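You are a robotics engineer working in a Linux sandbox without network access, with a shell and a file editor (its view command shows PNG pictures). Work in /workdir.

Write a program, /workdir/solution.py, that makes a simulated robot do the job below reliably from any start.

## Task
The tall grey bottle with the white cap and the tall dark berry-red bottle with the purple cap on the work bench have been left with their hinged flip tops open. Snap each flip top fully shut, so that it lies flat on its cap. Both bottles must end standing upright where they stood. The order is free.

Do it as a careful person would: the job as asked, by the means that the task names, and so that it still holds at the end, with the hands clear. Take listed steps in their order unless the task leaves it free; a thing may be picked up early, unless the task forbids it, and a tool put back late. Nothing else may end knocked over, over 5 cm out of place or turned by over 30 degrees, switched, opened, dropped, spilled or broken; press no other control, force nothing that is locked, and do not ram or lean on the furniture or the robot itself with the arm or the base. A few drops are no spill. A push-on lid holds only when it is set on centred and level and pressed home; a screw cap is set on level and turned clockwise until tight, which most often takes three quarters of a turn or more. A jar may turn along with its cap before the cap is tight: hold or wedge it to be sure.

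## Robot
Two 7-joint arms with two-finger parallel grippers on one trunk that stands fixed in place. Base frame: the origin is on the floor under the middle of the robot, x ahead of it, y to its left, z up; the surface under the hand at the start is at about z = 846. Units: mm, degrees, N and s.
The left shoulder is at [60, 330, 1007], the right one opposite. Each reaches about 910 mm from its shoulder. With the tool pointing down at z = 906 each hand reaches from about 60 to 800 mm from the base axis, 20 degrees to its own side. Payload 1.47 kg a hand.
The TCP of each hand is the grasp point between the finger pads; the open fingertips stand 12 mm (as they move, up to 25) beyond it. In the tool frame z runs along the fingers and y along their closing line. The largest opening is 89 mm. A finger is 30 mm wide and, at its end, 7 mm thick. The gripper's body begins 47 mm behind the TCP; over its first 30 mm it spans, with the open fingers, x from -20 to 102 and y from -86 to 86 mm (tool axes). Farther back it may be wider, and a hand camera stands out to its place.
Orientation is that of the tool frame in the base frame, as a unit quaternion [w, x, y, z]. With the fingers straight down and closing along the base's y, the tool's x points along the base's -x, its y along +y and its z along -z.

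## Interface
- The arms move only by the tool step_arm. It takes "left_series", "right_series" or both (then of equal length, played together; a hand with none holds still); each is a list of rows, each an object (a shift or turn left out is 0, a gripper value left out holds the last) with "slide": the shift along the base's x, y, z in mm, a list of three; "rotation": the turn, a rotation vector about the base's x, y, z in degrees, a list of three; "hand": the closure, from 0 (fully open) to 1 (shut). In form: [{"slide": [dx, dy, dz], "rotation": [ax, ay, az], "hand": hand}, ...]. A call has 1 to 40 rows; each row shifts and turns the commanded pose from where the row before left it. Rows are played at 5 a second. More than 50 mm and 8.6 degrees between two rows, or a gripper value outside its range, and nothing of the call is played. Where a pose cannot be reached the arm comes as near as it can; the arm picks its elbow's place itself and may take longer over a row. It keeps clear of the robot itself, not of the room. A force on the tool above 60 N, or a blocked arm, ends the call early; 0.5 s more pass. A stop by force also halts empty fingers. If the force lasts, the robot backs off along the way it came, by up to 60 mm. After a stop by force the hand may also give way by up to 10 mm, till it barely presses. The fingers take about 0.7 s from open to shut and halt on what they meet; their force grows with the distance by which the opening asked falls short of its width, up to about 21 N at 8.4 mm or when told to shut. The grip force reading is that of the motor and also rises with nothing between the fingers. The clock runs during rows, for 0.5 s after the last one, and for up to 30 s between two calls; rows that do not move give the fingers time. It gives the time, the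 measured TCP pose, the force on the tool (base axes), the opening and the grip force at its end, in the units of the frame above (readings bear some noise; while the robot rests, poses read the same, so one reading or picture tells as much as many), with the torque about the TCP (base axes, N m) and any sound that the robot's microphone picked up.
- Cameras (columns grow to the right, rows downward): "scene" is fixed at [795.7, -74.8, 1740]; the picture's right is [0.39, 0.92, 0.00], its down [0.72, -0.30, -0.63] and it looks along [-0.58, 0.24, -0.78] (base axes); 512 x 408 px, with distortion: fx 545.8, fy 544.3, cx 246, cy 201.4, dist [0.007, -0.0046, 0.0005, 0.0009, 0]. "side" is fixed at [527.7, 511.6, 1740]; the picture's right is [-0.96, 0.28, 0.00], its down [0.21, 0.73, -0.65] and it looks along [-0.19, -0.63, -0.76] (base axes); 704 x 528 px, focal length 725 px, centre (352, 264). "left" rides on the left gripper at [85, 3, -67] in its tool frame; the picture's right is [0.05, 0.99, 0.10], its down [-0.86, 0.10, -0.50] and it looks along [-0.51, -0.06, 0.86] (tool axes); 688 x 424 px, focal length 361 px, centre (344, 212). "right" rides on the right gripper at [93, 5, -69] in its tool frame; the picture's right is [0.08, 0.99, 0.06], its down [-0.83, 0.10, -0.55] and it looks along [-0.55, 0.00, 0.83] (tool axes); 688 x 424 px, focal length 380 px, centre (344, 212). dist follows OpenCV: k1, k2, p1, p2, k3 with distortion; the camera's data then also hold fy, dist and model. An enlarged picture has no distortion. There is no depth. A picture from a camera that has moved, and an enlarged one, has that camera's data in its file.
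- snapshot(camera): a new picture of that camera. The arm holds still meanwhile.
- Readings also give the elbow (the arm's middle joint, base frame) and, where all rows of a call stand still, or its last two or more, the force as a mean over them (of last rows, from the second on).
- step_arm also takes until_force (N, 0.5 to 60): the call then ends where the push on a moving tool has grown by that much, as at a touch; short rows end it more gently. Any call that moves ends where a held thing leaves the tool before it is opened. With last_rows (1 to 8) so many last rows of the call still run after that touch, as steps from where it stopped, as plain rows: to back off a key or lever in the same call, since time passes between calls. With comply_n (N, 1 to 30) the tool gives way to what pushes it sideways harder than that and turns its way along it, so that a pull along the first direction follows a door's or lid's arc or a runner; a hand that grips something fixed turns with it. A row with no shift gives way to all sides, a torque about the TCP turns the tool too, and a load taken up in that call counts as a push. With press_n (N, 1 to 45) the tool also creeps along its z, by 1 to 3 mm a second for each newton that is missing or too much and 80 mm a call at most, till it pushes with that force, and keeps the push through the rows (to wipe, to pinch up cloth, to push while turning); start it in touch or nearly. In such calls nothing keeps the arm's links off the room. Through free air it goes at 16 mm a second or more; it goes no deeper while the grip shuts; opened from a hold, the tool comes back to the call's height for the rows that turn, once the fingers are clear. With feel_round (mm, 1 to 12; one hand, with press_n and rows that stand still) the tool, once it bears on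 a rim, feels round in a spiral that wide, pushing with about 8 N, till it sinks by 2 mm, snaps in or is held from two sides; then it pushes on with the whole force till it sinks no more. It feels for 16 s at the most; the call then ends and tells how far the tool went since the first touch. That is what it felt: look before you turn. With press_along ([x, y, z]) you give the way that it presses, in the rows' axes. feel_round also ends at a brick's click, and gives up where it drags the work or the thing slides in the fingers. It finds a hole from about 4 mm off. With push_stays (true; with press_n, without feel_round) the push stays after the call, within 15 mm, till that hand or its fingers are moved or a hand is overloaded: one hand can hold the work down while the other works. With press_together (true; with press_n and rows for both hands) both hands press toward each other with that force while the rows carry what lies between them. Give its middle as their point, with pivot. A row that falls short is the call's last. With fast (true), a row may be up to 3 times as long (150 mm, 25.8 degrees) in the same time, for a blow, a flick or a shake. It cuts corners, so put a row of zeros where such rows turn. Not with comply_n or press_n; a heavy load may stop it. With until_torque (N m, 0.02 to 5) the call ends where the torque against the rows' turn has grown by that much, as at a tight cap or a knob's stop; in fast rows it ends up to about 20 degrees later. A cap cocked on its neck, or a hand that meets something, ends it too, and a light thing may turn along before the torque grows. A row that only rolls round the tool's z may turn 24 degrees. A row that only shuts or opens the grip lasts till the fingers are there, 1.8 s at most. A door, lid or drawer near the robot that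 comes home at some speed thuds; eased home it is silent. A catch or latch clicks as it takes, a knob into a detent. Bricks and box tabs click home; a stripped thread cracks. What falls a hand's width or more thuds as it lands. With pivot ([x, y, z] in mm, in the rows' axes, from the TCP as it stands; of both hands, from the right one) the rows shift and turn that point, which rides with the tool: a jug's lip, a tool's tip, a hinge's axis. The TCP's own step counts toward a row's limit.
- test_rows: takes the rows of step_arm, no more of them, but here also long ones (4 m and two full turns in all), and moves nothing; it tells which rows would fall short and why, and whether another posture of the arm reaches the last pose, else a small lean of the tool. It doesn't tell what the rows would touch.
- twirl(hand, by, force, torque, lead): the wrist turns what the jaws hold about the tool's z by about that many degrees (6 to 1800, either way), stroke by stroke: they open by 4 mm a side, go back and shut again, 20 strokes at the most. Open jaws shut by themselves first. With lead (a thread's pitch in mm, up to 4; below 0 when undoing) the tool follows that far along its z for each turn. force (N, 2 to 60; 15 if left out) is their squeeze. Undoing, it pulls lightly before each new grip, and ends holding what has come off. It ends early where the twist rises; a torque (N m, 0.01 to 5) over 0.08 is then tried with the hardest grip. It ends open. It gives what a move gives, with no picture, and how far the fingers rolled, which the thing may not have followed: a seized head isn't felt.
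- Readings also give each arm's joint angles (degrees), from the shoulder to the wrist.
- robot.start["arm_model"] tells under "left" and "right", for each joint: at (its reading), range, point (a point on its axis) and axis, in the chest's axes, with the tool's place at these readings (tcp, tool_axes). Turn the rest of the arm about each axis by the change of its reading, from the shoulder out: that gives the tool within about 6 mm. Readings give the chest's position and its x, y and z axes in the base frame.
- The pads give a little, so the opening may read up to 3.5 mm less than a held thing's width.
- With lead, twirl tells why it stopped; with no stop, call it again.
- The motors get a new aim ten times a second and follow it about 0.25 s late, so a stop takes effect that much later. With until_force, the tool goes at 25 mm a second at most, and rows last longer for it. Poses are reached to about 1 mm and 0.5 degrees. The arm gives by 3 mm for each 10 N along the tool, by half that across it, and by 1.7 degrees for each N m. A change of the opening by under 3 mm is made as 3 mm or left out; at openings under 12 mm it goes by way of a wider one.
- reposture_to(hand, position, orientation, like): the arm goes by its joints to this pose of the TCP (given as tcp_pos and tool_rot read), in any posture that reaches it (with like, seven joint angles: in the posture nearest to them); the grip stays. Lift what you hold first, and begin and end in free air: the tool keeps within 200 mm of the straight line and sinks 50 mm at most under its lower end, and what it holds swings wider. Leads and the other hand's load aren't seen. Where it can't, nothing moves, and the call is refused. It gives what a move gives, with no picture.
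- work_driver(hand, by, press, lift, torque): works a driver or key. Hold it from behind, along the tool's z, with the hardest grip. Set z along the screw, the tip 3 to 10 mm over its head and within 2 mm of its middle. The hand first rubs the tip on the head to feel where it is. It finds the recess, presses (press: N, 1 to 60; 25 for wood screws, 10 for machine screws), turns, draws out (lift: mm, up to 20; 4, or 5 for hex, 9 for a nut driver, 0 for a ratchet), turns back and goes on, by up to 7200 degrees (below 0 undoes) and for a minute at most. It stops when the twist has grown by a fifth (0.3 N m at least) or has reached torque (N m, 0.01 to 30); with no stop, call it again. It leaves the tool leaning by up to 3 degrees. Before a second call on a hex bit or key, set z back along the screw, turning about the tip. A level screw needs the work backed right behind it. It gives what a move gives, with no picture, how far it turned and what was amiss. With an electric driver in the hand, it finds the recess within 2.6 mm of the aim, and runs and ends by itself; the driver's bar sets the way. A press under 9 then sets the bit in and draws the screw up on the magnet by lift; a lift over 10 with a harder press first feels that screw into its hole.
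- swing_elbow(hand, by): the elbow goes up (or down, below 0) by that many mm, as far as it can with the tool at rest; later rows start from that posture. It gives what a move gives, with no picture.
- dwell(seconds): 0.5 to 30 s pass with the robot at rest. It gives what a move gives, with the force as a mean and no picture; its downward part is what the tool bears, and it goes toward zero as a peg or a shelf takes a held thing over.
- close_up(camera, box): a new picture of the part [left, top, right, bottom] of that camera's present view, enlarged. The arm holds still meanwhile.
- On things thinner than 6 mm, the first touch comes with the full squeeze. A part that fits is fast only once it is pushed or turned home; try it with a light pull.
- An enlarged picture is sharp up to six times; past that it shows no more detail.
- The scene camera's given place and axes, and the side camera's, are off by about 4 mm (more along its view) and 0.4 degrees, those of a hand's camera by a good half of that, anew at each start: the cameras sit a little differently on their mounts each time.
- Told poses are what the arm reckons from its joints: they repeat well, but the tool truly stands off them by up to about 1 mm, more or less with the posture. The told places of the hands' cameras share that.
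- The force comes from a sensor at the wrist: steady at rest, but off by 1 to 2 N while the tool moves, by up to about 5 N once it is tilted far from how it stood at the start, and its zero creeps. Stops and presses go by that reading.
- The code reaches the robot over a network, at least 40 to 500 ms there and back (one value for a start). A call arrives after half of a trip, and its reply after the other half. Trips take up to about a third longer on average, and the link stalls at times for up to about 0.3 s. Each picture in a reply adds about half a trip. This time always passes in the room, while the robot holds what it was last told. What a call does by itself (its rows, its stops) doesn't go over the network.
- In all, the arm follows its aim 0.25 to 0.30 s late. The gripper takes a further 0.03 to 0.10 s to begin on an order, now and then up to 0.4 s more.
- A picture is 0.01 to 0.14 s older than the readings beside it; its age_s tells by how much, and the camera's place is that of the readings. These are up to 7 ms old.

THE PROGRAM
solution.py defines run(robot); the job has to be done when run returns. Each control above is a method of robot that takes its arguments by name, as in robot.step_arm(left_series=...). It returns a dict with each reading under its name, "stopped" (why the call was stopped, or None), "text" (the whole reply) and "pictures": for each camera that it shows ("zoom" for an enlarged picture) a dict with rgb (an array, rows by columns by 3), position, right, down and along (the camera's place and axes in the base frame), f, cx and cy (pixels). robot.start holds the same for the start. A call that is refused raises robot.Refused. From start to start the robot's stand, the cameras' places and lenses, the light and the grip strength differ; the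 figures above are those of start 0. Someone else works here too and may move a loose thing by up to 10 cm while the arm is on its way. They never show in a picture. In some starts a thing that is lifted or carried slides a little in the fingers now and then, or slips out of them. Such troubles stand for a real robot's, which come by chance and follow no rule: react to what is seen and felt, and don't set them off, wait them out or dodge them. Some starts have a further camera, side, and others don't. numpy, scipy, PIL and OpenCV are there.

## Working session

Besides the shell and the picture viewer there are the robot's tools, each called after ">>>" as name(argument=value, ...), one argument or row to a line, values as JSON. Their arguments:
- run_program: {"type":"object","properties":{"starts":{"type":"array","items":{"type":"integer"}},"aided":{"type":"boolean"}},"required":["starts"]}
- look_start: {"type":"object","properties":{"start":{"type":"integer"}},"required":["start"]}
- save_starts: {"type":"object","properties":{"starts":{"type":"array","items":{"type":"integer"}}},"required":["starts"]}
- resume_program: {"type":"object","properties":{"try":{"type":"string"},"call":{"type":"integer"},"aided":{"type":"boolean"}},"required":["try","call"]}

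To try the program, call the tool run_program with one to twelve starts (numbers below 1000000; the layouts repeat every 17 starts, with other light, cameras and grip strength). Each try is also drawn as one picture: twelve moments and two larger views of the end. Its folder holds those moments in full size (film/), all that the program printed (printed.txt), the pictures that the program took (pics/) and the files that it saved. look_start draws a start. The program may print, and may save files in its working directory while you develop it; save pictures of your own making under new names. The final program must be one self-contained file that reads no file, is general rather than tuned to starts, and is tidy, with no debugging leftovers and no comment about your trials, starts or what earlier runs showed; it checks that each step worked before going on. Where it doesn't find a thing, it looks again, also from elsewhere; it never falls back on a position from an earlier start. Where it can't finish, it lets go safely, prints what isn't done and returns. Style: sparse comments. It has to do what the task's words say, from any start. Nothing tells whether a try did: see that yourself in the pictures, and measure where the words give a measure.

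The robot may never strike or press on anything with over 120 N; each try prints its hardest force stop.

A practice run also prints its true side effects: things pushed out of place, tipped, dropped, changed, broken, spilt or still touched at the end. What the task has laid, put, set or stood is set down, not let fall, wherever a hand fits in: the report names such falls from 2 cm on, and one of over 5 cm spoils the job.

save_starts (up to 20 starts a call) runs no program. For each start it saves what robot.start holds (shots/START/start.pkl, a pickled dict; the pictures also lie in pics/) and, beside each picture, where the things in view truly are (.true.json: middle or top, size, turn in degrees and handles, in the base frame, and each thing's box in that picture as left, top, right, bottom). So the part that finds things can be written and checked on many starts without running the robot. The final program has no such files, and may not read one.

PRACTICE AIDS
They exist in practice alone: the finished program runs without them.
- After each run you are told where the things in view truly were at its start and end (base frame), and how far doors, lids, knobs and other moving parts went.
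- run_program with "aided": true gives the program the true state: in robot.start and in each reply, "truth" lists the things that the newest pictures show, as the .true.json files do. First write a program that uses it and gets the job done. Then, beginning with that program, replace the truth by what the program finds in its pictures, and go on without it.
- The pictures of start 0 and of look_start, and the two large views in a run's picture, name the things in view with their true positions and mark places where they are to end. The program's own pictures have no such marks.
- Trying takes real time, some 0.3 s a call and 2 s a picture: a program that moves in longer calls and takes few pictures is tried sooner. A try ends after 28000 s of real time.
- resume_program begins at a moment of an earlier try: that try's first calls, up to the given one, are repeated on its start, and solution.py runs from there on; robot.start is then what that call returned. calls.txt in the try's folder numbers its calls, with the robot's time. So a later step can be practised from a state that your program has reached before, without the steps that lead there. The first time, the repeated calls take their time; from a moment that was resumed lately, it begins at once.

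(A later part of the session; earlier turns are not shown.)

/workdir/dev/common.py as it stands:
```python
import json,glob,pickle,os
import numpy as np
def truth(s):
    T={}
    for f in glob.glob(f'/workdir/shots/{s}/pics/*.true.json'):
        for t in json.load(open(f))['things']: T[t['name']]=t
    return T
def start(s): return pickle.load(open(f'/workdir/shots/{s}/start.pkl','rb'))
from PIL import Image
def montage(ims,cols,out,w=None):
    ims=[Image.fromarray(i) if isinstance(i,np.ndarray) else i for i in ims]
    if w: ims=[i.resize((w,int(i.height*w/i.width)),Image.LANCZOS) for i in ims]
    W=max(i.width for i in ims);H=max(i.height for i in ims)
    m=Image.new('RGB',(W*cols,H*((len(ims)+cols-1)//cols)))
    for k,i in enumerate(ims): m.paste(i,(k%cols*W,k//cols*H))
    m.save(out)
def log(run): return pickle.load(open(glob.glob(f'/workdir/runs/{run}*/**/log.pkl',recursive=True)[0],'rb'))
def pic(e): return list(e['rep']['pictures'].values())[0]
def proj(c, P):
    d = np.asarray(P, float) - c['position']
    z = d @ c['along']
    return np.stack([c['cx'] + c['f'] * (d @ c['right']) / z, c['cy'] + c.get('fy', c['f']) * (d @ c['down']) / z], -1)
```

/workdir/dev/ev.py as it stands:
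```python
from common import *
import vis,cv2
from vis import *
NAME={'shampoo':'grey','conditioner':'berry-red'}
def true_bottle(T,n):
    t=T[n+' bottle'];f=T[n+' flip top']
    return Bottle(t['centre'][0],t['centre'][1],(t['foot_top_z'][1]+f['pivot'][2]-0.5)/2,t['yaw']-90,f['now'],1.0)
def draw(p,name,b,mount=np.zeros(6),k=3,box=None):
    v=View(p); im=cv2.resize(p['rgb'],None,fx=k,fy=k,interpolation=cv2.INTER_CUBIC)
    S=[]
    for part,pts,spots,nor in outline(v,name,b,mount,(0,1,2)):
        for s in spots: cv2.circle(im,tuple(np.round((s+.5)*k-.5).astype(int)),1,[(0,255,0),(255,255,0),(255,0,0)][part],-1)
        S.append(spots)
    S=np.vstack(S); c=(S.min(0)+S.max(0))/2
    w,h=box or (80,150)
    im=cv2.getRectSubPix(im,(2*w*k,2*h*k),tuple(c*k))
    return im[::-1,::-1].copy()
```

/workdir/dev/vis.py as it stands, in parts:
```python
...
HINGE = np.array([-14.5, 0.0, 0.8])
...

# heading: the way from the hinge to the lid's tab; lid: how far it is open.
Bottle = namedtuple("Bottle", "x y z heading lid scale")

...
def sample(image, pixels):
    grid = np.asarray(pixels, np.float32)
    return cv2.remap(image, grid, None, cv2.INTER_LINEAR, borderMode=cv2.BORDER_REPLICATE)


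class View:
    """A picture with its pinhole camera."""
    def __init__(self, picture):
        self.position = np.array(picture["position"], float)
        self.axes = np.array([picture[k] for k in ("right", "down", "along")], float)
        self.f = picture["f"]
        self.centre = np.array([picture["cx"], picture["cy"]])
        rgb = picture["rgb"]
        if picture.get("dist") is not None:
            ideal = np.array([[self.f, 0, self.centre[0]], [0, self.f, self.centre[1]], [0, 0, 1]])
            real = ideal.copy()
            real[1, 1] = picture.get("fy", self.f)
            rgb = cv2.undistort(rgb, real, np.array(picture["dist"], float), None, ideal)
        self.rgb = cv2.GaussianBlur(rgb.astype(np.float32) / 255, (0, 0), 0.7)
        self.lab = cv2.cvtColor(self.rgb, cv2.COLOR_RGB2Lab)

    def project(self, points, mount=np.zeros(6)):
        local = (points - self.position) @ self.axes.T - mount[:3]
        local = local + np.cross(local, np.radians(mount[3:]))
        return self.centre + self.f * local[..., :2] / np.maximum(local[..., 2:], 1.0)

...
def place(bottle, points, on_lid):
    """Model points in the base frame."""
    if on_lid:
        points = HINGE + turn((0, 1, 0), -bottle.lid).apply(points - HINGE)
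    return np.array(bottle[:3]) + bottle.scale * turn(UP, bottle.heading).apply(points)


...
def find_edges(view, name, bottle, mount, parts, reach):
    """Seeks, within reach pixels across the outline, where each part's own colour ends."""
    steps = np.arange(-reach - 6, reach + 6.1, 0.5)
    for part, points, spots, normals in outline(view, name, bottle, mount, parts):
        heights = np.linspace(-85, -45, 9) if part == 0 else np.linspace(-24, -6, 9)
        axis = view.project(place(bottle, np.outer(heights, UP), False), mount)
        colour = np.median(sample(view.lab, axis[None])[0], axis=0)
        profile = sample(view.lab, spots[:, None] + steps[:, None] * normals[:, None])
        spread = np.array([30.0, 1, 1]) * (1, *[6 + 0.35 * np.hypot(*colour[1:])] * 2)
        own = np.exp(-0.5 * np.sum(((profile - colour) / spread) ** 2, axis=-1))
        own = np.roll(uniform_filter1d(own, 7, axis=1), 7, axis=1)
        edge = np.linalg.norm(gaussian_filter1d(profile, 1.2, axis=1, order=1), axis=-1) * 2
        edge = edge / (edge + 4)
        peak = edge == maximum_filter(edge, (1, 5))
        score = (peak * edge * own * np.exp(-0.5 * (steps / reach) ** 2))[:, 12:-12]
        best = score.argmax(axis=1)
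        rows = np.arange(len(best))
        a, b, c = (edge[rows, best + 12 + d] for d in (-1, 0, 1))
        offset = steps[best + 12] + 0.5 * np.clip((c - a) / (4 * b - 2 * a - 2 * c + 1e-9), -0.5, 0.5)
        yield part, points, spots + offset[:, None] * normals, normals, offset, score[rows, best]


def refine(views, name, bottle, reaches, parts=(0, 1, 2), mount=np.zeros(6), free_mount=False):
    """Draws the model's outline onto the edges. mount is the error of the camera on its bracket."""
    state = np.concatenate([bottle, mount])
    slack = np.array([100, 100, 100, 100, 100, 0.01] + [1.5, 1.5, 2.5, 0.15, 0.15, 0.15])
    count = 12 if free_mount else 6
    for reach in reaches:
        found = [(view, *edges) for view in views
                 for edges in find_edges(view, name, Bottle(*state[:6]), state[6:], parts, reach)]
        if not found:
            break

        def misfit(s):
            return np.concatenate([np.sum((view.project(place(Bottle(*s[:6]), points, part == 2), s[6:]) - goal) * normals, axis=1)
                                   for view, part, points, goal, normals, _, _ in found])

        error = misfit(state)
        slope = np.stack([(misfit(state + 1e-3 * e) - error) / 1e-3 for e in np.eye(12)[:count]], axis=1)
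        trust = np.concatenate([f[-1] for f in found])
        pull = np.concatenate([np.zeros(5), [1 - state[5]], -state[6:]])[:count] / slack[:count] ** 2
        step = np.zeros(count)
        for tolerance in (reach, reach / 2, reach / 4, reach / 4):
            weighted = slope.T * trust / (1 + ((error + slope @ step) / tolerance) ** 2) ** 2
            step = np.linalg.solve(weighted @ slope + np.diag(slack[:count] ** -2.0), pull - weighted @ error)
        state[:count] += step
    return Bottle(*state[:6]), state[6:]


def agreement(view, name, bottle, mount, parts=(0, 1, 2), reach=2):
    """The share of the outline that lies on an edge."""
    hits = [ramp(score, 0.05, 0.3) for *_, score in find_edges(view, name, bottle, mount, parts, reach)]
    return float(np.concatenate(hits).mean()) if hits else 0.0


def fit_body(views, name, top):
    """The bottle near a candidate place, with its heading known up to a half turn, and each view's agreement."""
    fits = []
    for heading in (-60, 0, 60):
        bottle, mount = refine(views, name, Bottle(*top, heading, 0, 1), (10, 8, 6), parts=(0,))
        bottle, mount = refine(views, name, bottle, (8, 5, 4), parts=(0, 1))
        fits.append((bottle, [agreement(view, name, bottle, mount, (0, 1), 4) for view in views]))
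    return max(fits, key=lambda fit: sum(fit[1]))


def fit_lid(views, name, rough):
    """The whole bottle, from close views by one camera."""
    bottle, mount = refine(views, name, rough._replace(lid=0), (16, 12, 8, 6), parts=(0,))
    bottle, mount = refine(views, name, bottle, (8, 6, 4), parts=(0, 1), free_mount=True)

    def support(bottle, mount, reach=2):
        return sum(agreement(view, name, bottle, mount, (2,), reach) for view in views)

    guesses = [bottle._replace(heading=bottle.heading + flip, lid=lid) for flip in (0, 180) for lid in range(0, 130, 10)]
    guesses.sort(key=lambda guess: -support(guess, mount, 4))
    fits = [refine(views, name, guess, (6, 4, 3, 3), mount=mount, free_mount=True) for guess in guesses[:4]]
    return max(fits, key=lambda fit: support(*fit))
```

```bash
cd /workdir/runs; for r in 009*; do echo == $r; cut -c1-150 $r/out.txt; done
```

```text
== 009_start2
locate grey [ 571.8  124.5 1078.    31.     0.     1. ]
 fit grey [ 574.3  126.4 1073.2   30.8   76.3    1. ] [ 0.7 -1.6  3.4] [0.97, 0.92, 0.66] [0.94, 0.92, 0.45]
 hover left yaw 31 skew 0 [ 0.  0. -0.] 0.82
 fit grey [ 574.1  126.5 1074.3   31.3    7.5    1. ] [ 0.8 -0.8  3.4] [0.99, 0.9, 0.74] [1.0, 0.93, 0.56]
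 hover left yaw 31 skew 0 [ 0.  0. -0.] 0.83
  SHORT left [ 589.6  135.9 1062.6   31.3    0.     0. ] stopped in row 3 (left hand): the arm was blocked; the commanded pose  []
 press touch dz -1.3 Fmax 51 side 3.4 click at [(-2, 3)]
 fit grey [ 574.2  125.7 1073.9   31.4   -0.2    1. ] [ 0.7 -1.1  4.7] [1.0, 0.92, 0.83] [1.0, 0.95, 0.93]
locate berry-red [ 574.6 -115.  1074.9    9.7    0.     1. ]
 fit berr [ 579.3 -115.9 1070.1    9.6   65.4    1. ] [-1.8 -1.  -1.2] [0.73, 0.95, 0.9] [0.37, 0.93, 0.95]
 hover right yaw -170 skew 0 [-0. -0.  0.] 0.95
 fit berr [ 580.5 -115.6 1069.8    9.1    7.5    1. ] [-0.4 -1.2 -1.5] [0.96, 0.95, 0.71] [0.91, 0.99, 0.13]
 hover right yaw -171 skew 0 [-0. -0.  0.] 0.65
  SHORT right [ 598.3 -112.7 1061.3 -170.9    0.     0. ] stopped in row 3 (right hand): the arm was blocked; the commanded pose []
 press touch dz -1.6 Fmax 47 side 1.6 click at [(-1, 0)]
 fit berr [ 579.7 -115.6 1069.9  189.3    0.5    1. ] [-1.5 -1.1 -2. ] [0.99, 0.97, 0.75] [0.97, 1.0, 0.15]
== 009_start5
locate grey [ 528.6  184.6 1080.1   24.4    0.     1. ]
 fit grey [ 528.9  183.9 1077.4   20.1   64.3    1. ] [-0.9 -0.6 -2.6] [0.96, 0.93, 0.84] [0.89, 0.95, 0.97]
 hover left yaw 20 skew 0 [ 0.  0. -0.] 0.83
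 fit grey [ 529.1  183.8 1077.3   19.8    6.6    1. ] [-1.3 -0.8 -2.6] [0.98, 0.9, 0.79] [0.96, 0.89, 0.92]
 hover left yaw 20 skew 0 [ 0.  0. -0.] 0.84
 press touch dz -3.2 Fmax 52 side 3.4 click at [(-2, 52)]
 fit grey [ 529.   183.4 1077.4   19.5   -0.5    1. ] [-1.3 -0.9 -2.7] [1.0, 0.93, 0.85] [1.0, 0.9, 0.94]
locate berry-red [ 552.1  -58.8 1066.2   52.     0.     1. ]
 fit berr [ 549.2  -60.5 1069.7   54.    65.6    1. ] [ 0.3 -1.1 -1.5] [0.97, 0.98, 0.92] [0.97, 0.98, 0.92]
 hover right yaw -126 skew 0 [-0. -0.  0.] 0.94
 fit berr [ 550.3  -60.4 1069.4   53.2    7.     1. ] [ 1.4 -1.1 -1. ] [0.97, 0.93, 0.75] [0.95, 0.84, 0.15]
 hover right yaw -127 skew 0 [-0. -0.  0.] 0.9
 press touch dz 0.3 Fmax 23 side 1.1 click at [(-2, 23)]
 fit berr [ 549.6  -61.  1070.3   53.8    0.1    1. ] [ 0.8 -0.3 -1.4] [0.96, 0.98, 0.78] [0.91, 0.99, 0.21]
== 009_start6
locate grey [ 503.7  124.6 1092.8  -52.1    0.     1. ]
 fit grey [ 505.   123.6 1089.7  -51.1   64.9    1. ] [ 1.1 -0.5 -0.7] [0.96, 0.86, 0.71] [0.92, 0.97, 0.83]
 hover left yaw 129 skew 0 [-0.  0.  0.] 0.97
 fit grey [ 505.5  123.6 1090.2  -50.5    5.9    1. ] [ 0.4 -0.   0.2] [0.97, 0.85, 0.84] [0.99, 0.91, 0.91]
 hover left yaw 130 skew 0 [-0.  0.  0.] 0.99
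 press touch dz -1.5 Fmax 53 side 1.6 click at [(-2, 53)]
 fit grey [ 505.3  123.7 1090.5  129.9   -1.2    1. ] [ 0.8  0.1 -0.1] [0.99, 0.81, 0.73] [0.98, 0.99, 0.81]
locate berry-red [ 498.3 -130.1 1082.1    7.6    0.     1. ]
 fit berr [ 495.9 -130.1 1084.1    5.2   65.5    1. ] [-0.7  0.2  4.5] [0.93, 0.96, 0.91] [0.83, 0.94, 0.97]
 hover right yaw 5 skew 0 [ 0.  0. -0.] 0.81
 fit berr [ 496.4 -129.8 1083.5    5.4   10.2    1. ] [-0.4 -0.1  4.4] [0.98, 0.93, 0.73] [0.99, 0.97, 0.12]
 hover right yaw 5 skew 0 [ 0.  0. -0.] 0.82
  SHORT right [ 514.4 -128.1 1074.1    5.4    0.     0. ] stopped in row 3 (right hand): the force on the tool passed its limit  []
 press touch dz -0.0 Fmax 58 side 1.5 click at [(-2, 0)]
 fit berr [ 496.4 -130.3 1084.3  185.4    3.5    1. ] [-0.2  0.3  3.8] [0.98, 0.98, 0.8] [1.0, 0.94, 0.26]
 hover right yaw -25 skew -30 [ 0. -0.  0.] 1.0
  SHORT right [ 478.5 -132.  1071.1  -24.6    0.     0. ] stopped in row 3 (right hand): the force on the tool passed its limit  []
 press touch dz -4.4 Fmax 56 side 6.1 click at []
 fit berr [ 496.9 -129.9 1083.9  365.     2.2    1. ] [-0.1  0.2  4.6] [0.99, 0.95, 0.72] [1.0, 0.95, 0.06]
== 009_start7
locate grey [ 523.5  108.7 1078.1  -29.3    0.     1. ]
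 fit grey [ 528.8  105.  1072.8   -6.2   64.3    1. ] [-1.6 -0.   5. ] [0.96, 0.83, 0.74] [0.93, 0.91, 0.95]
 hover left yaw -6 skew 0 [ 0. -0.  0.] 0.81
 fit grey [ 528.8  105.5 1073.4   -4.8    6.9    1. ] [-1.5  0.7  4.3] [0.95, 0.84, 0.72] [0.96, 0.98, 0.77]
 hover left yaw -5 skew 0 [ 0. -0.  0.] 0.8
 press touch dz -1.9 Fmax 19 side 0.8 click at [(-2, 19)]
 fit grey [ 528.6  105.8 1073.2   -7.    -0.8    1. ] [-1.   0.4  4.4] [1.0, 0.82, 0.65] [1.0, 0.88, 0.81]
locate berry-red [ 494.7 -129.4 1070.2   34.2    0.     1. ]
 fit berr [ 498.7 -130.9 1065.3   30.6   65.8    1. ] [-0.3 -0.8 -1.7] [0.96, 0.95, 0.79] [1.0, 0.99, 0.76]
 hover right yaw -149 skew 0 [-0. -0.  0.] 0.96
 fit berr [ 498.7 -131.  1066.    31.6    9.7    1. ] [-0.2 -0.3 -2.2] [0.93, 0.94, 0.73] [0.94, 0.9, 0.09]
 hover right yaw -148 skew 0 [-0. -0.  0.] 0.95
 press touch dz 1.2 Fmax 19 side 0.7 click at [(-2, 19)]
 fit berr [ 498.2 -131.1 1066.1   31.6    2.     1. ] [-0.4 -0.3 -3.4] [1.0, 0.96, 0.75] [1.0, 0.99, 0.15]
== 009_start8
locate grey [ 529.1  166.7 1079.9   15.     0.     1. ]
 fit grey [ 526.6  167.4 1079.1   16.4   58.6    1. ] [0.1 0.5 3. ] [0.97, 0.94, 0.84] [0.9, 0.92, 0.91]
 hover left yaw 16 skew 0 [ 0.  0. -0.] 0.83
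 fit grey [ 526.7  167.5 1079.1   16.3    5.9    1. ] [-0.   0.6  3.9] [0.98, 0.9, 0.79] [0.96, 0.98, 0.82]
 hover left yaw 16 skew 0 [ 0.  0. -0.] 0.82
 press touch dz -0.9 Fmax 25 side 1.7 click at [(-2, 25)]
 fit grey [ 526.3  167.4 1079.2   15.9   -0.6    1. ] [-0.1  0.6  2.6] [0.98, 0.94, 0.89] [0.96, 0.9, 0.99]
locate berry-red [ 564.8  -64.7 1078.3   47.7    0.     1. ]
 fit berr [ 566.3  -61.8 1075.    42.9   65.     1. ] [0.3 0.2 1.2] [1.0, 0.98, 0.96] [0.99, 0.97, 1.0]
 hover right yaw -137 skew 0 [-0. -0.  0.] 0.96
 fit berr [ 566.5  -61.6 1074.5   42.9    7.8    1. ] [ 0.5 -0.2  1.7] [0.98, 0.98, 0.84] [0.96, 0.99, 0.42]
 hover right yaw -137 skew 0 [-0. -0.  0.] 1.0
 press touch dz -1.2 Fmax 18 side 2.2 click at [(-2, 18)]
 fit berr [ 565.7  -62.1 1074.7  222.9    0.6    1. ] [-0.3 -0.1  1.4] [0.99, 0.95, 0.88] [0.95, 1.0, 0.6]
== 009_start9
locate grey [ 577.1  169.2 1082.5   -0.7    0.     1. ]
 fit grey [ 574.9  171.4 1084.     0.6   64.8    1. ] [ 1.9  0.8 -0.4] [0.96, 0.89, 0.84] [0.93, 0.95, 0.94]
 hover left yaw 1 skew 0 [ 0.  0. -0.] 0.83
 fit grey [ 575.8  171.2 1083.1    1.5    7.     1. ] [1.2 0.2 1. ] [0.96, 0.91, 0.72] [0.91, 0.99, 0.51]
 hover left yaw 2 skew 0 [ 0.  0. -0.] 0.81
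 press touch dz -0.3 Fmax 40 side 1.5 click at [(-2, 40)]
 fit grey [ 575.5  171.1 1083.2  180.7   -0.4    1. ] [1.4 0.1 0.6] [1.0, 0.89, 0.69] [1.0, 0.95, 0.44]
locate berry-red [ 555.2  -83.5 1078.6   35.6    0.     1. ]
 fit berr [ 554.8  -79.8 1078.3   33.7   70.1    1. ] [ 1.6 -0.8  2.7] [0.99, 0.98, 0.88] [1.0, 1.0, 0.9]
 hover right yaw -146 skew 0 [-0. -0.  0.] 0.95
 fit berr [ 555.4  -79.9 1079.4   33.9    7.8    1. ] [ 2.1 -0.1  1.9] [0.96, 0.96, 0.78] [0.93, 0.95, 0.25]
 hover right yaw -146 skew 0 [-0. -0.  0.] 0.72
 press touch dz -0.7 Fmax 40 side 1.2 click at [(-2, 40)]
 fit berr [ 554.5  -80.4 1079.9  214.1    0.8    1. ] [1.3 0.5 1.1] [1.0, 0.95, 0.81] [1.0, 0.99, 0.38]
```

```bash
cd /workdir/runs; grep -n -i -B6 -A3 "blocked" 009_start2/calls.txt | cut -c1-420 | head -50; grep -n -i -B2 -A2 "passed its limit" 009_start6/calls.txt | cut -c1-520
```

```text
(no output)
```

```bash
cd /workdir/dev; cat > v1.py <<'E'
from ev import *
import sys
ims=[]
for a in sys.argv[1:]:
    r,k=a.split(':')
    L=[e for e in pickle.load(open('/workdir/runs/%s/log2.pkl'%r,'rb')) if e[0]=='fit']
    _,name,pics,rough,b,m=L[int(k)]; b=Bottle(*b)
    for p in pics:
        v=View(p);K=4
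        im=cv2.resize(p['rgb'],None,fx=K,fy=K,interpolation=cv2.INTER_CUBIC)
        for part,pts,goal,nor,off,sc in find_edges(v,name,b,m,(0,1,2),3):
            for g,n,o,s in zip(goal,nor,off,sc):
                cv2.circle(im,tuple(np.round((g-o*n+.5)*K-.5).astype(int)),1,(0,255,0) if s>.2 else (255,0,0),-1)
        c=v.project(np.array(b[:3]),m)
        ims.append(cv2.getRectSubPix(im,(140*K,140*K),tuple(c*K))[::-1,::-1].copy())
montage(ims,3,'/tmp/m.png')
E
python v1.py 009_start6:5 009_start7:5
```

```text
(no output)
```

View /tmp/m.png

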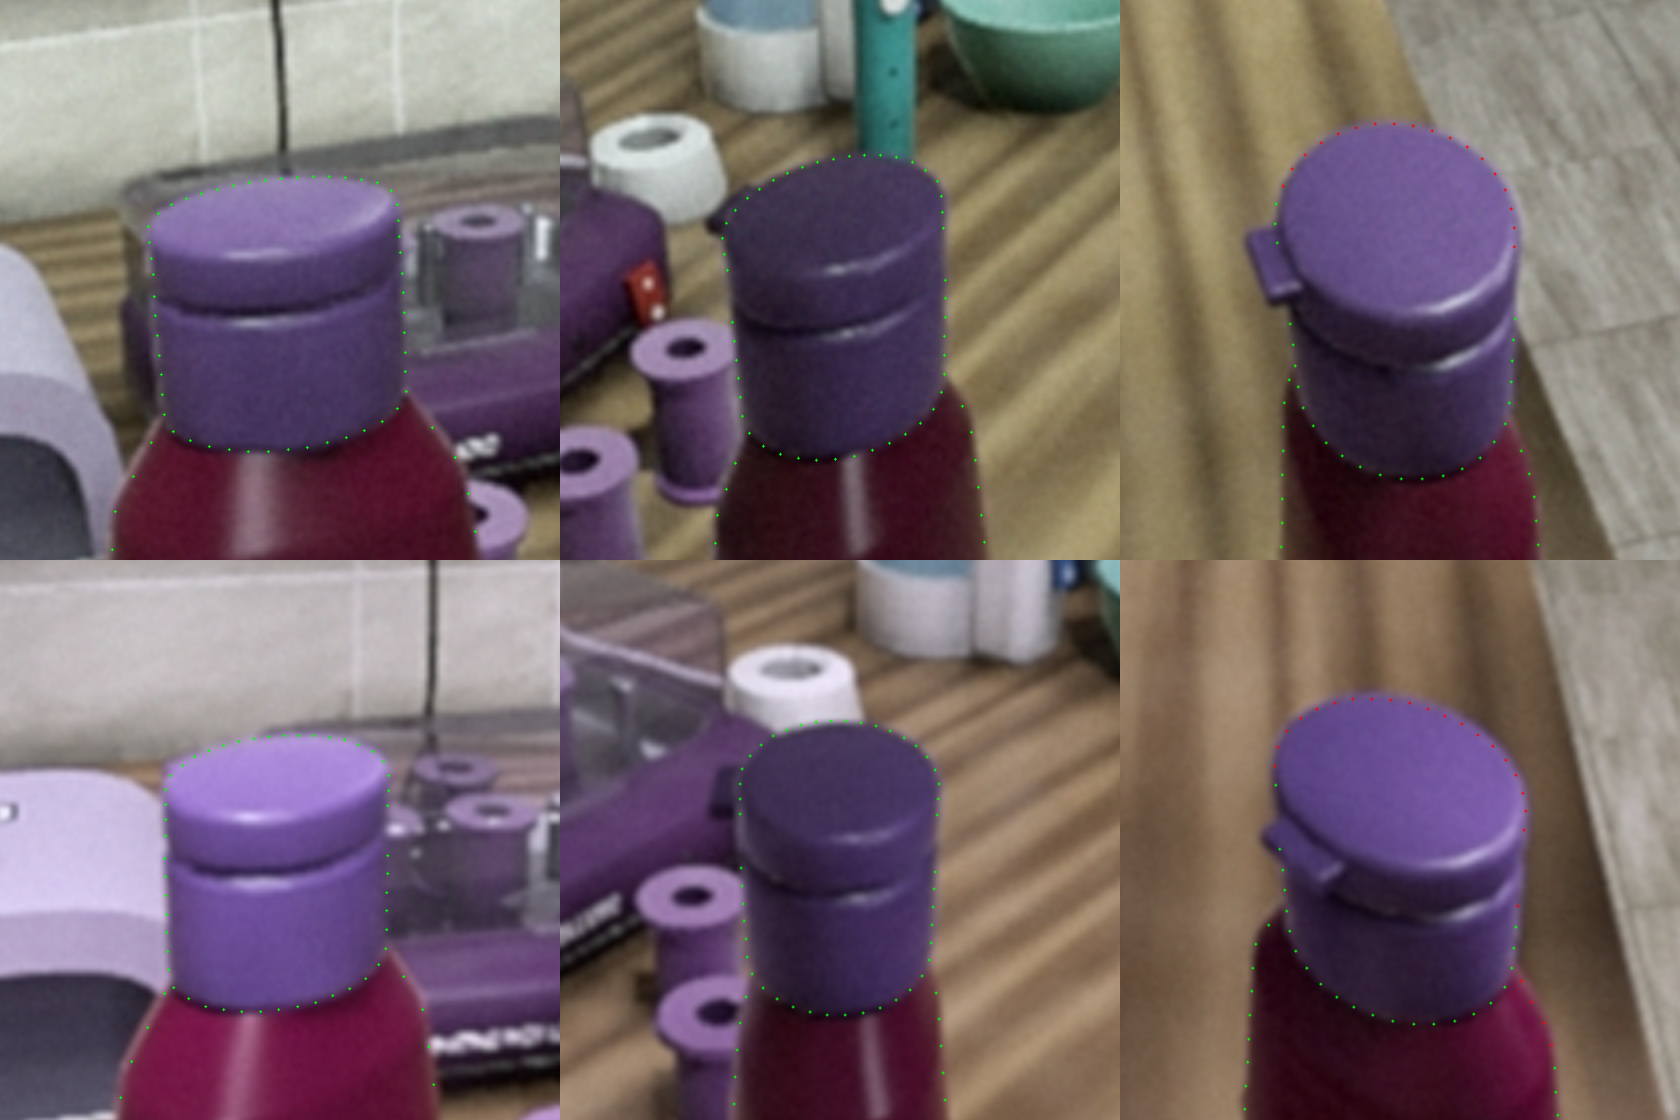

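```bash
cd /workdir/dev; python - <<'E'
from common import *
for s in range(20):
    T=truth(s)
    o=[]
    for n in ('shampoo','conditioner'):
        f=T.get(n+' flip top'); b=T.get(n+' bottle')
        o.append((f and {k:f[k] for k in f if k in('size',)}, b and b['size'], b and b['foot_top_z'], f and f['pivot'][2]))
    print(s,o)
print(T['conditioner flip top'])
E
sed -n 50,62p ../runs/009_start2/calls.txt | cut -c1-300
```

```text
0 [({}, [60.0, 37.0, 230.0], [846.0, 1076.0], 1077.0), ({}, [66.0, 41.0, 225.0], [846.0, 1071.0], 1072.0)]
1 [({}, [60.0, 37.0, 230.0], [844.0, 1074.0], 1074.0), ({}, [66.0, 41.0, 225.0], [844.0, 1069.0], 1069.0)]
2 [({}, [60.0, 37.0, 230.0], [843.0, 1073.0], 1074.0), ({}, [66.0, 41.0, 225.0], [844.0, 1069.0], 1069.0)]
3 [({}, None, None, 1088.0), ({}, [66.0, 41.0, 225.0], [858.0, 1083.0], 1083.0)]
4 [({}, [60.0, 37.0, 230.0], [858.0, 1088.0], 1088.0), ({}, [66.0, 41.0, 225.0], [858.0, 1083.0], 1084.0)]
5 [({}, None, None, 1075.0), ({}, [66.0, 41.0, 225.0], [845.0, 1070.0], 1070.0)]
6 [({}, [60.0, 37.0, 230.0], [859.0, 1089.0], 1089.0), ({}, [66.0, 41.0, 225.0], [859.0, 1084.0], 1084.0)]
7 [({}, [60.0, 37.0, 230.0], [842.0, 1072.0], 1073.0), ({}, [66.0, 41.0, 225.0], [842.0, 1067.0], 1068.0)]
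8 [({}, [60.0, 37.0, 230.0], [849.0, 1079.0], 1079.0), ({}, [66.0, 41.0, 225.0], [849.0, 1074.0], 1074.0)]
9 [({}, None, None, 1084.0), ({}, [66.0, 41.0, 225.0], [853.0, 1078.0], 1079.0)]
10 [({}, [60.0, 37.0, 230.0], [857.0, 1087.0], 1087.0), ({}, [66.0, 41.0, 225.0], [857.0, 1082.0], 1082.0)]
11 [({}, [60.0, 37.0, 230.0], [855.0, 1085.0], 1085.0), ({}, [66.0, 41.0, 225.0], [855.0, 1080.0], 1080.0)]
12 [({}, [60.0, 37.0, 230.0], [853.0, 1083.0], 1084.0), ({}, [66.0, 41.0, 225.0], [854.0, 1079.0], 1079.0)]
13 [({}, None, None, 1090.0), ({}, [66.0, 41.0, 225.0], [859.0, 1084.0], 1085.0)]
14 [({}, [60.0, 37.0, 230.0], [852.0, 1082.0], 1083.0), ({}, [66.0, 41.0, 225.0], [852.0, 1077.0], 1078.0)]
15 [({}, None, None, 1085.0), ({}, [66.0, 41.0, 225.0], [854.0, 1079.0], 1080.0)]
16 [({}, [60.0, 37.0, 230.0], [852.0, 1082.0], 1083.0), ({}, [66.0, 41.0, 225.0], [852.0, 1077.0], 1078.0)]
17 [({}, [60.0, 37.0, 230.0], [846.0, 1076.0], 1077.0), ({}, [66.0, 41.0, 225.0], [846.0, 1071.0], 1072.0)]
18 [({}, None, None, 1074.0), ({}, [66.0, 41.0, 225.0], [844.0, 1069.0], 1069.0)]
19 [({}, None, None, 1074.0), ({}, [66.0, 41.0, 225.0], [844.0, 1069.0], 1069.0)]
{'name': 'conditioner flip top', 'centre': [567.0, -118.0, 1084.0], 'handles': [[573.0, -117.0, 1099.0]], 'moves': 'turns', 'axis': [0.16, -0.99, 0.0], 'pivot': [565.0, -118.0, 1069.0], 'now': 65.0, 'shut_open': [0.0, 150.0]}
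50 95.3 s step_arm
51 96.6 s step_arm
52 97.5 s step_arm
53 99.8 s step_arm
54 100.0 s snapshot
55 102.8 s step_arm
56 103.0 s snapshot
57 105.4 s step_arm
58 105.6 s snapshot
59 110.2 s step_arm
60 112.3 s step_arm
61 112.5 s snapshot
62 112.8 s snapshot
```

```bash
cd /workdir/dev; cp vis.py vis_old.py; python - <<'E'
s=open('vis.py').read()
s=s.replace("""        self.lab = cv2.cvtColor(self.rgb, cv2.COLOR_RGB2Lab)
""","""        self.lab = cv2.cvtColor(self.rgb, cv2.COLOR_RGB2Lab)
        self.tint = np.dstack([self.lab[..., 0], self.lab[..., 1:] * 80 / (self.lab[..., :1] + 20)])
""")
s=s.replace("""        colour = np.median(sample(view.lab, axis[None])[0], axis=0)
        profile = sample(view.lab, spots[:, None] + steps[:, None] * normals[:, None])
""","""        colour = np.median(sample(view.tint, axis[None])[0], axis=0)
        across = spots[:, None] + steps[:, None] * normals[:, None]
""")
s=s.replace("((profile - colour) / spread)","((sample(view.tint, across) - colour) / spread)").replace("gaussian_filter1d(profile, 1.2","gaussian_filter1d(sample(view.lab, across), 1.2")
open('vis.py','w').write(s)
E
cat > t5.py <<'E'
from ev import *
import sys
from multiprocessing import Pool
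np.set_printoptions(suppress=True,linewidth=200,precision=2)
def one(r):
    out=[]
    for e in pickle.load(open(r+'/log2.pkl','rb')):
        if e[0]=='fit':
            _,name,pics,rough,b0,m0=e; V=[View(p) for p in pics]
            b,m=fit_lid(V,name,Bottle(*rough))
            out.append(('fit',r.split('/')[-1],name[:4],b0[4],b.lid,b.scale,np.array([agreement(v,name,b,m) for v in V]),np.array([agreement(v,name,b,m,(2,)) for v in V]),m,b.heading))
        if e[0]=='hover':
            v=View(e[2][0]);name=e[1]
            sh=[max(agreement(v,name,b._replace(x=b.x+d*np.cos(a),y=b.y+d*np.sin(a)),m,(1,2),3) for a in np.linspace(0,6.28,12,endpoint=False)) for d in (6,10,20,30)]
            out.append(('hover',r.split('/')[-1],name[:4],agreement(v,name,b,m,(1,2),3),max(sh)))
    return out
if __name__=='__main__':
    cv2.setNumThreads(1)
    R=sum(Pool().map(one,sorted(sum((glob.glob('/workdir/runs/%s*'%a) for a in sys.argv[1:]),[]))),[])
    for nm in ('grey','berr'):
        F=[r for r in R if r[0]=='fit' and r[2]==nm]
        print(nm,'small lids',np.sort([r[4] for r in F if r[4]<20]).round(1))
        print(' agree min',np.sort([r[6].min() for r in F])[:8],'lid min',np.sort([r[7].min() for r in F])[:8])
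        print(' scale',np.percentile([r[5] for r in F],[0,50,100])*100)
        H=[r for r in R if r[0]=='hover' and r[2]==nm]
        print(' hover true',np.sort([r[3] for r in H])[:8],'shifted',np.sort([r[4] for r in H])[::-1][:8])
        for r in F:
            if abs(r[3]-r[4])>1.5 or 1.5<abs(r[4])<5.5: print('   ',r[1:5],r[7],r[8],round(r[9]))
E
nproc; OMP_NUM_THREADS=1 python t5.py 008 009
```

```text
2
grey small lids [-1.3 -1.2 -0.8 -0.8 -0.5 -0.4 -0.2 -0.2 -0.1  0.4  6.   6.   6.6  6.9  7.   7.4]
 agree min [0.58 0.61 0.61 0.62 0.62 0.63 0.63 0.63] lid min [0.37 0.43 0.45 0.51 0.66 0.66 0.7  0.7 ]
 scale [ 99.44 100.29 101.01]
 hover true [0.81 0.81 0.82 0.82 0.83 0.83 0.83 0.83] shifted [0.54 0.52 0.5  0.48 0.48 0.46 0.46 0.46]
berr small lids [ 0.2  0.4  0.4  0.6  0.7  0.8  1.   1.2  2.2  2.2  2.4  6.8  7.3  7.4  7.9  9.9 10.2]
 agree min [0.77 0.78 0.81 0.81 0.81 0.82 0.83 0.83] lid min [0.47 0.82 0.83 0.84 0.84 0.86 0.86 0.87]
 scale [ 99.35  99.88 100.51]
 hover true [0.5  0.58 0.65 0.67 0.67 0.69 0.7  0.72] shifted [0.59 0.56 0.55 0.55 0.52 0.51 0.49 0.48]
    ('009_start6', 'berr', np.float64(3.5197931212755336), np.float64(2.1793225844073287)) [0.95 0.96 0.98] [-0.49  0.24  4.19  0.02 -0.07 -0.07] 5
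    ('009_start6', 'berr', np.float64(2.249874093947668), np.float64(2.2111269412830836)) [0.99 0.95 0.94] [-0.32  0.23  4.58  0.02 -0.06 -0.06] 365
    ('009_start7', 'berr', np.float64(2.039790853462856), np.float64(2.3948452448574193)) [0.99 1.   0.98] [-0.34 -0.39 -3.14 -0.03 -0.11 -0.11] 212
```

```bash
cd /workdir/dev; cat > t6.py <<'E'
from ev import *
import sys,vis
from scipy.optimize import least_squares
np.set_printoptions(suppress=True,linewidth=200,precision=2)
for r in sorted(glob.glob('/workdir/runs/00[89]*')):
    for e in pickle.load(open(r+'/log2.pkl','rb')):
        if e[0]!='fit' or e[4][4]>20: continue
        _,name,pics,rough,b,m=e; V=[View(p) for p in pics]; b=Bottle(*b)
        b,m=refine(V,name,b,(3,3),mount=m,free_mount=True)
        tl=0 if b.lid<4.5 else 7.3
        F=[(v,*x) for v in V for x in find_edges(v,name,b,m,(0,1,2),3)]
        def res(s):
            bb=Bottle(*s[:6]);out=[]
            for v,part,pts,goal,nor,off,sc in F:
                p=pts.copy()
                if part==2: p[:,2]+=s[12]*(p[:,2]-1.3)/8.4; p[:,:2]*=1+s[14]/16
                if part==1: p[:,2]+=s[13]*p[:,2]/18.6; p[:,:2]*=1+s[14]/16
                out.append(np.sum((v.project(place(bb,p,part==2),s[6:12])-goal)*nor,1)*np.sqrt(sc))
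            out.append([(s[5]-1)/.01]);out.append(s[6:12]/[1.5,1.5,2.5,.15,.15,.15])
            return np.concatenate(out)
        s=least_squares(res,np.r_[b,m,0,0,0],loss='cauchy',f_scale=.7,x_scale=np.r_[1,1,1,1,1,.01,1,1,1,.1,.1,.1,1,1,1]).x
        print(r[-11:],name[:4],'lid err %.1f -> %.1f'%(b.lid-tl,s[4]-tl),'thick,cap,rad',s[12:],'scale %.3f'%s[5])
E
python t6.py | sort -k2,2 -s
```

```text
/008_start0 berr lid err 0.9 -> 0.6 thick,cap,rad [ 0.05  0.21 -0.04] scale 1.005
/008_start1 berr lid err 0.2 -> -0.3 thick,cap,rad [ 0.32  0.05 -0.07] scale 1.002
008_start12 berr lid err -0.1 -> -0.4 thick,cap,rad [-0.05  0.35 -0.03] scale 1.000
/008_start3 berr lid err 0.1 -> -0.5 thick,cap,rad [0.19 0.17 0.03] scale 0.993
/009_start2 berr lid err 0.0 -> -0.3 thick,cap,rad [ 0.21  0.18 -0.1 ] scale 1.003
/009_start2 berr lid err 0.7 -> 0.2 thick,cap,rad [ 0.4  -0.02 -0.12] scale 0.998
/009_start5 berr lid err -0.5 -> -0.1 thick,cap,rad [ 0.2  -0.19 -0.08] scale 1.012
/009_start5 berr lid err 0.3 -> -0.2 thick,cap,rad [ 0.31 -0.11 -0.05] scale 1.001
/009_start6 berr lid err 2.9 -> 1.3 thick,cap,rad [ 0.36  0.39 -0.05] scale 0.998
/009_start6 berr lid err 3.6 -> 1.1 thick,cap,rad [0.63 0.1  0.01] scale 0.995
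/009_start6 berr lid err 2.2 -> 0.1 thick,cap,rad [ 0.71  0.24 -0.  ] scale 0.993
/009_start7 berr lid err 2.5 -> 0.2 thick,cap,rad [ 1.02 -0.02 -0.13] scale 0.996
/009_start7 berr lid err 2.2 -> 0.2 thick,cap,rad [ 1.13 -0.38 -0.04] scale 0.999
/009_start8 berr lid err 0.1 -> -0.3 thick,cap,rad [-0.15  0.76 -0.04] scale 0.999
/009_start8 berr lid err 0.7 -> 0.6 thick,cap,rad [-0.47  0.49  0.14] scale 0.995
/009_start9 berr lid err 0.6 -> 0.0 thick,cap,rad [ 0.42  0.11 -0.14] scale 1.001
/009_start9 berr lid err 1.0 -> 0.5 thick,cap,rad [0.15 0.13 0.05] scale 0.998
/008_start0 grey lid err -0.4 -> -0.4 thick,cap,rad [-0.79  0.71  0.22] scale 1.004
/008_start1 grey lid err -0.8 -> -0.3 thick,cap,rad [-0.2   0.    0.22] scale 0.997
008_start12 grey lid err -0.2 -> 1.0 thick,cap,rad [-0.65  0.1   0.17] scale 1.000
/008_start3 grey lid err 0.5 -> 1.3 thick,cap,rad [-0.86  0.43  0.18] scale 1.002
/009_start2 grey lid err 0.1 -> 1.1 thick,cap,rad [-0.71  0.18  0.2 ] scale 1.005
/009_start2 grey lid err -0.1 -> 0.7 thick,cap,rad [-0.44  0.13  0.2 ] scale 0.997
/009_start5 grey lid err -0.7 -> 0.3 thick,cap,rad [-0.36 -0.    0.21] scale 0.998
/009_start5 grey lid err -0.5 -> 1.1 thick,cap,rad [-0.6  -0.09  0.28] scale 1.000
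/009_start6 grey lid err -1.2 -> -0.1 thick,cap,rad [-0.43 -0.01  0.21] scale 0.999
/009_start6 grey lid err -1.3 -> -0.9 thick,cap,rad [ 0.06 -0.16  0.13] scale 1.000
/009_start7 grey lid err -0.3 -> 0.6 thick,cap,rad [-0.67  0.26  0.25] scale 0.995
/009_start7 grey lid err -0.8 -> 0.2 thick,cap,rad [-0.19 -0.18  0.23] scale 0.996
/009_start8 grey lid err -1.3 -> 0.5 thick,cap,rad [-0.63 -0.07  0.15] scale 1.000
/009_start8 grey lid err -0.6 -> 1.2 thick,cap,rad [-0.59 -0.23  0.24] scale 1.002
/009_start9 grey lid err -0.4 -> 1.1 thick,cap,rad [-0.81  0.24  0.3 ] scale 0.997
/009_start9 grey lid err -0.4 -> -0.6 thick,cap,rad [-0.41  0.28  0.3 ] scale 0.999
```

```bash
cd /workdir/dev; python - <<'E'
s=open('vis.py').read()
s=s.replace('''# heading: the way from the hinge to the lid's tab; lid: how far it is open.
Bottle = namedtuple("Bottle", "x y z heading lid scale")''','''# x, y, z: the cap's top; heading: the way from the hinge to the lid's tab; lid: how far it is open.
Bottle = namedtuple("Bottle", "x y z heading lid scale lid_scale", defaults=(0.0, 1.0, 1.0))
# How far a hand camera may sit off its told place: shift and turn in its own axes.
MOUNT_SLACK = np.array([1.5, 1.5, 2.5, 0.15, 0.15, 0.15])
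AS_TOLD = np.zeros(6)''')
s=s.replace("mount=np.zeros(6)","mount=AS_TOLD")
s=s.replace("apply(points - HINGE)","apply((points - HINGE) * (1, 1, bottle.lid_scale))")
a=s.index("def refine("); b=s.index("def agreement(")
s=s[:a]+'''def misfit(found, state):
    bottle, mount = Bottle(*state[:-6]), state[-6:]
    return np.concatenate([np.sum((view.project(place(bottle, points, part == 2), mount) - goal) * normals, axis=1)
                           for view, part, points, goal, normals, _ in found])


def refine(views, name, bottle, reaches, parts=(0, 1, 2), mount=None):
    """Draws the model's outline onto the edges. A given mount error is refined with it."""
    state = np.concatenate([bottle, AS_TOLD if mount is None else mount])
    slack = np.concatenate([[100] * 5, [0.01, 0.15], [] if mount is None else MOUNT_SLACK])
    free = np.eye(len(state))[:len(slack)]
    for reach in reaches:
        found = [(view, *edges) for view in views
                 for edges in find_edges(view, name, Bottle(*state[:-6]), state[-6:], parts, reach)]
        if not found:
            break
        error = misfit(found, state)
        slope = np.stack([(misfit(found, state + 1e-3 * way) - error) / 1e-3 for way in free], axis=1)
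        trust = np.concatenate([edges[-1] for edges in found])
        pull = free @ (np.concatenate([Bottle(*state[:5]), AS_TOLD]) - state) / slack ** 2
        step = np.zeros(len(slack))
        for tolerance in (reach, reach / 2, reach / 4, reach / 4):
            weighted = slope.T * trust / (1 + ((error + slope @ step) / tolerance) ** 2) ** 2
            step = np.linalg.solve(weighted @ slope + np.diag(slack ** -2), pull - weighted @ error)
        state += step @ free
    return Bottle(*state[:-6]), state[-6:]


'''+s[b:]
s=s.replace("normals, offset, score[rows, best]","normals, score[rows, best]")
s=s.replace("Bottle(*top, heading, 0, 1)","Bottle(*top, heading)")
s=s.replace("parts=(0, 1), free_mount=True)","parts=(0, 1), mount=mount)").replace("mount=mount, free_mount=True)","mount=mount)")
open('vis.py','w').write(s)
E
sed -i 's/print(. scale.,np.percentile(\[r\[5\] for r in F\],\[0,50,100\])\*100)/print(" big lids diff",np.sort([r[4]-r[3] for r in F if r[4]>20]).round(1))/' t5.py
OMP_NUM_THREADS=1 python t5.py 008 009
```

```text
grey small lids [-5.9 -5.5 -5.2 -1.1 -1.  -0.9 -0.7 -0.3 -0.1  0.   0.1  0.2  0.8  7.   7.7  8.1]
 agree min [0.58 0.6  0.61 0.62 0.62 0.63 0.64 0.64] lid min [0.37 0.43 0.49 0.52 0.66 0.66 0.7  0.72]
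 big lids diff [-0.3 -0.  -0.   0.1  0.1  0.2  0.4  0.4  0.5  0.9]
 hover true [0.81 0.81 0.82 0.83 0.83 0.83 0.83 0.83] shifted [0.52 0.52 0.5  0.48 0.47 0.46 0.46 0.45]
    ('009_start5', 'grey', np.float64(6.593941842462166), np.float64(-5.543751305468403)) [0.95 0.96 0.83] [-1.36 -0.6  -2.65  0.04 -0.03 -0.03] 199
    ('009_start8', 'grey', np.float64(5.928824280840495), np.float64(-5.946749368492355)) [0.99 0.98 0.72] [-0.06  0.7   4.13  0.01  0.    0.03] 196
    ('009_start9', 'grey', np.float64(7.009254387002533), np.float64(-5.184083015099979)) [0.94 0.95 0.76] [1.34 0.43 1.06 0.03 0.03 0.02] 181
berr small lids [-4.2 -0.9 -0.5 -0.   0.2  0.4  0.5  0.6  0.7  0.7  1.1  1.6  6.8  7.2  7.9  8.3  8.7]
 agree min [0.78 0.78 0.81 0.81 0.81 0.82 0.83 0.83] lid min [0.51 0.84 0.84 0.84 0.85 0.86 0.86 0.87]
 big lids diff [-0.1 -0.   0.1  0.1  0.2  0.3  0.4  0.4  0.6  0.9]
 hover true [0.49 0.55 0.64 0.66 0.67 0.69 0.7  0.71] shifted [0.59 0.59 0.55 0.52 0.52 0.49 0.48 0.47]
    ('009_start6', 'berr', np.float64(3.5197931212755336), np.float64(0.1654056918402389)) [0.95 0.91 0.97] [-0.39  0.28  3.9   0.01 -0.08 -0.08] 5
    ('009_start6', 'berr', np.float64(2.249874093947668), np.float64(0.40267153644772197)) [0.99 0.95 0.95] [-0.19  0.14  4.48  0.02 -0.06 -0.06] 365
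    ('009_start7', 'berr', np.float64(2.039790853462856), np.float64(1.5959836373713419)) [1.   0.99 0.98] [-0.48 -0.38 -3.04 -0.03 -0.09 -0.09] 32
    ('009_start9', 'berr', np.float64(7.7651322049136455), np.float64(-4.168108379116631)) [0.9  1.   0.95] [ 2.19 -0.16  1.97  0.    0.07  0.05] 214
```

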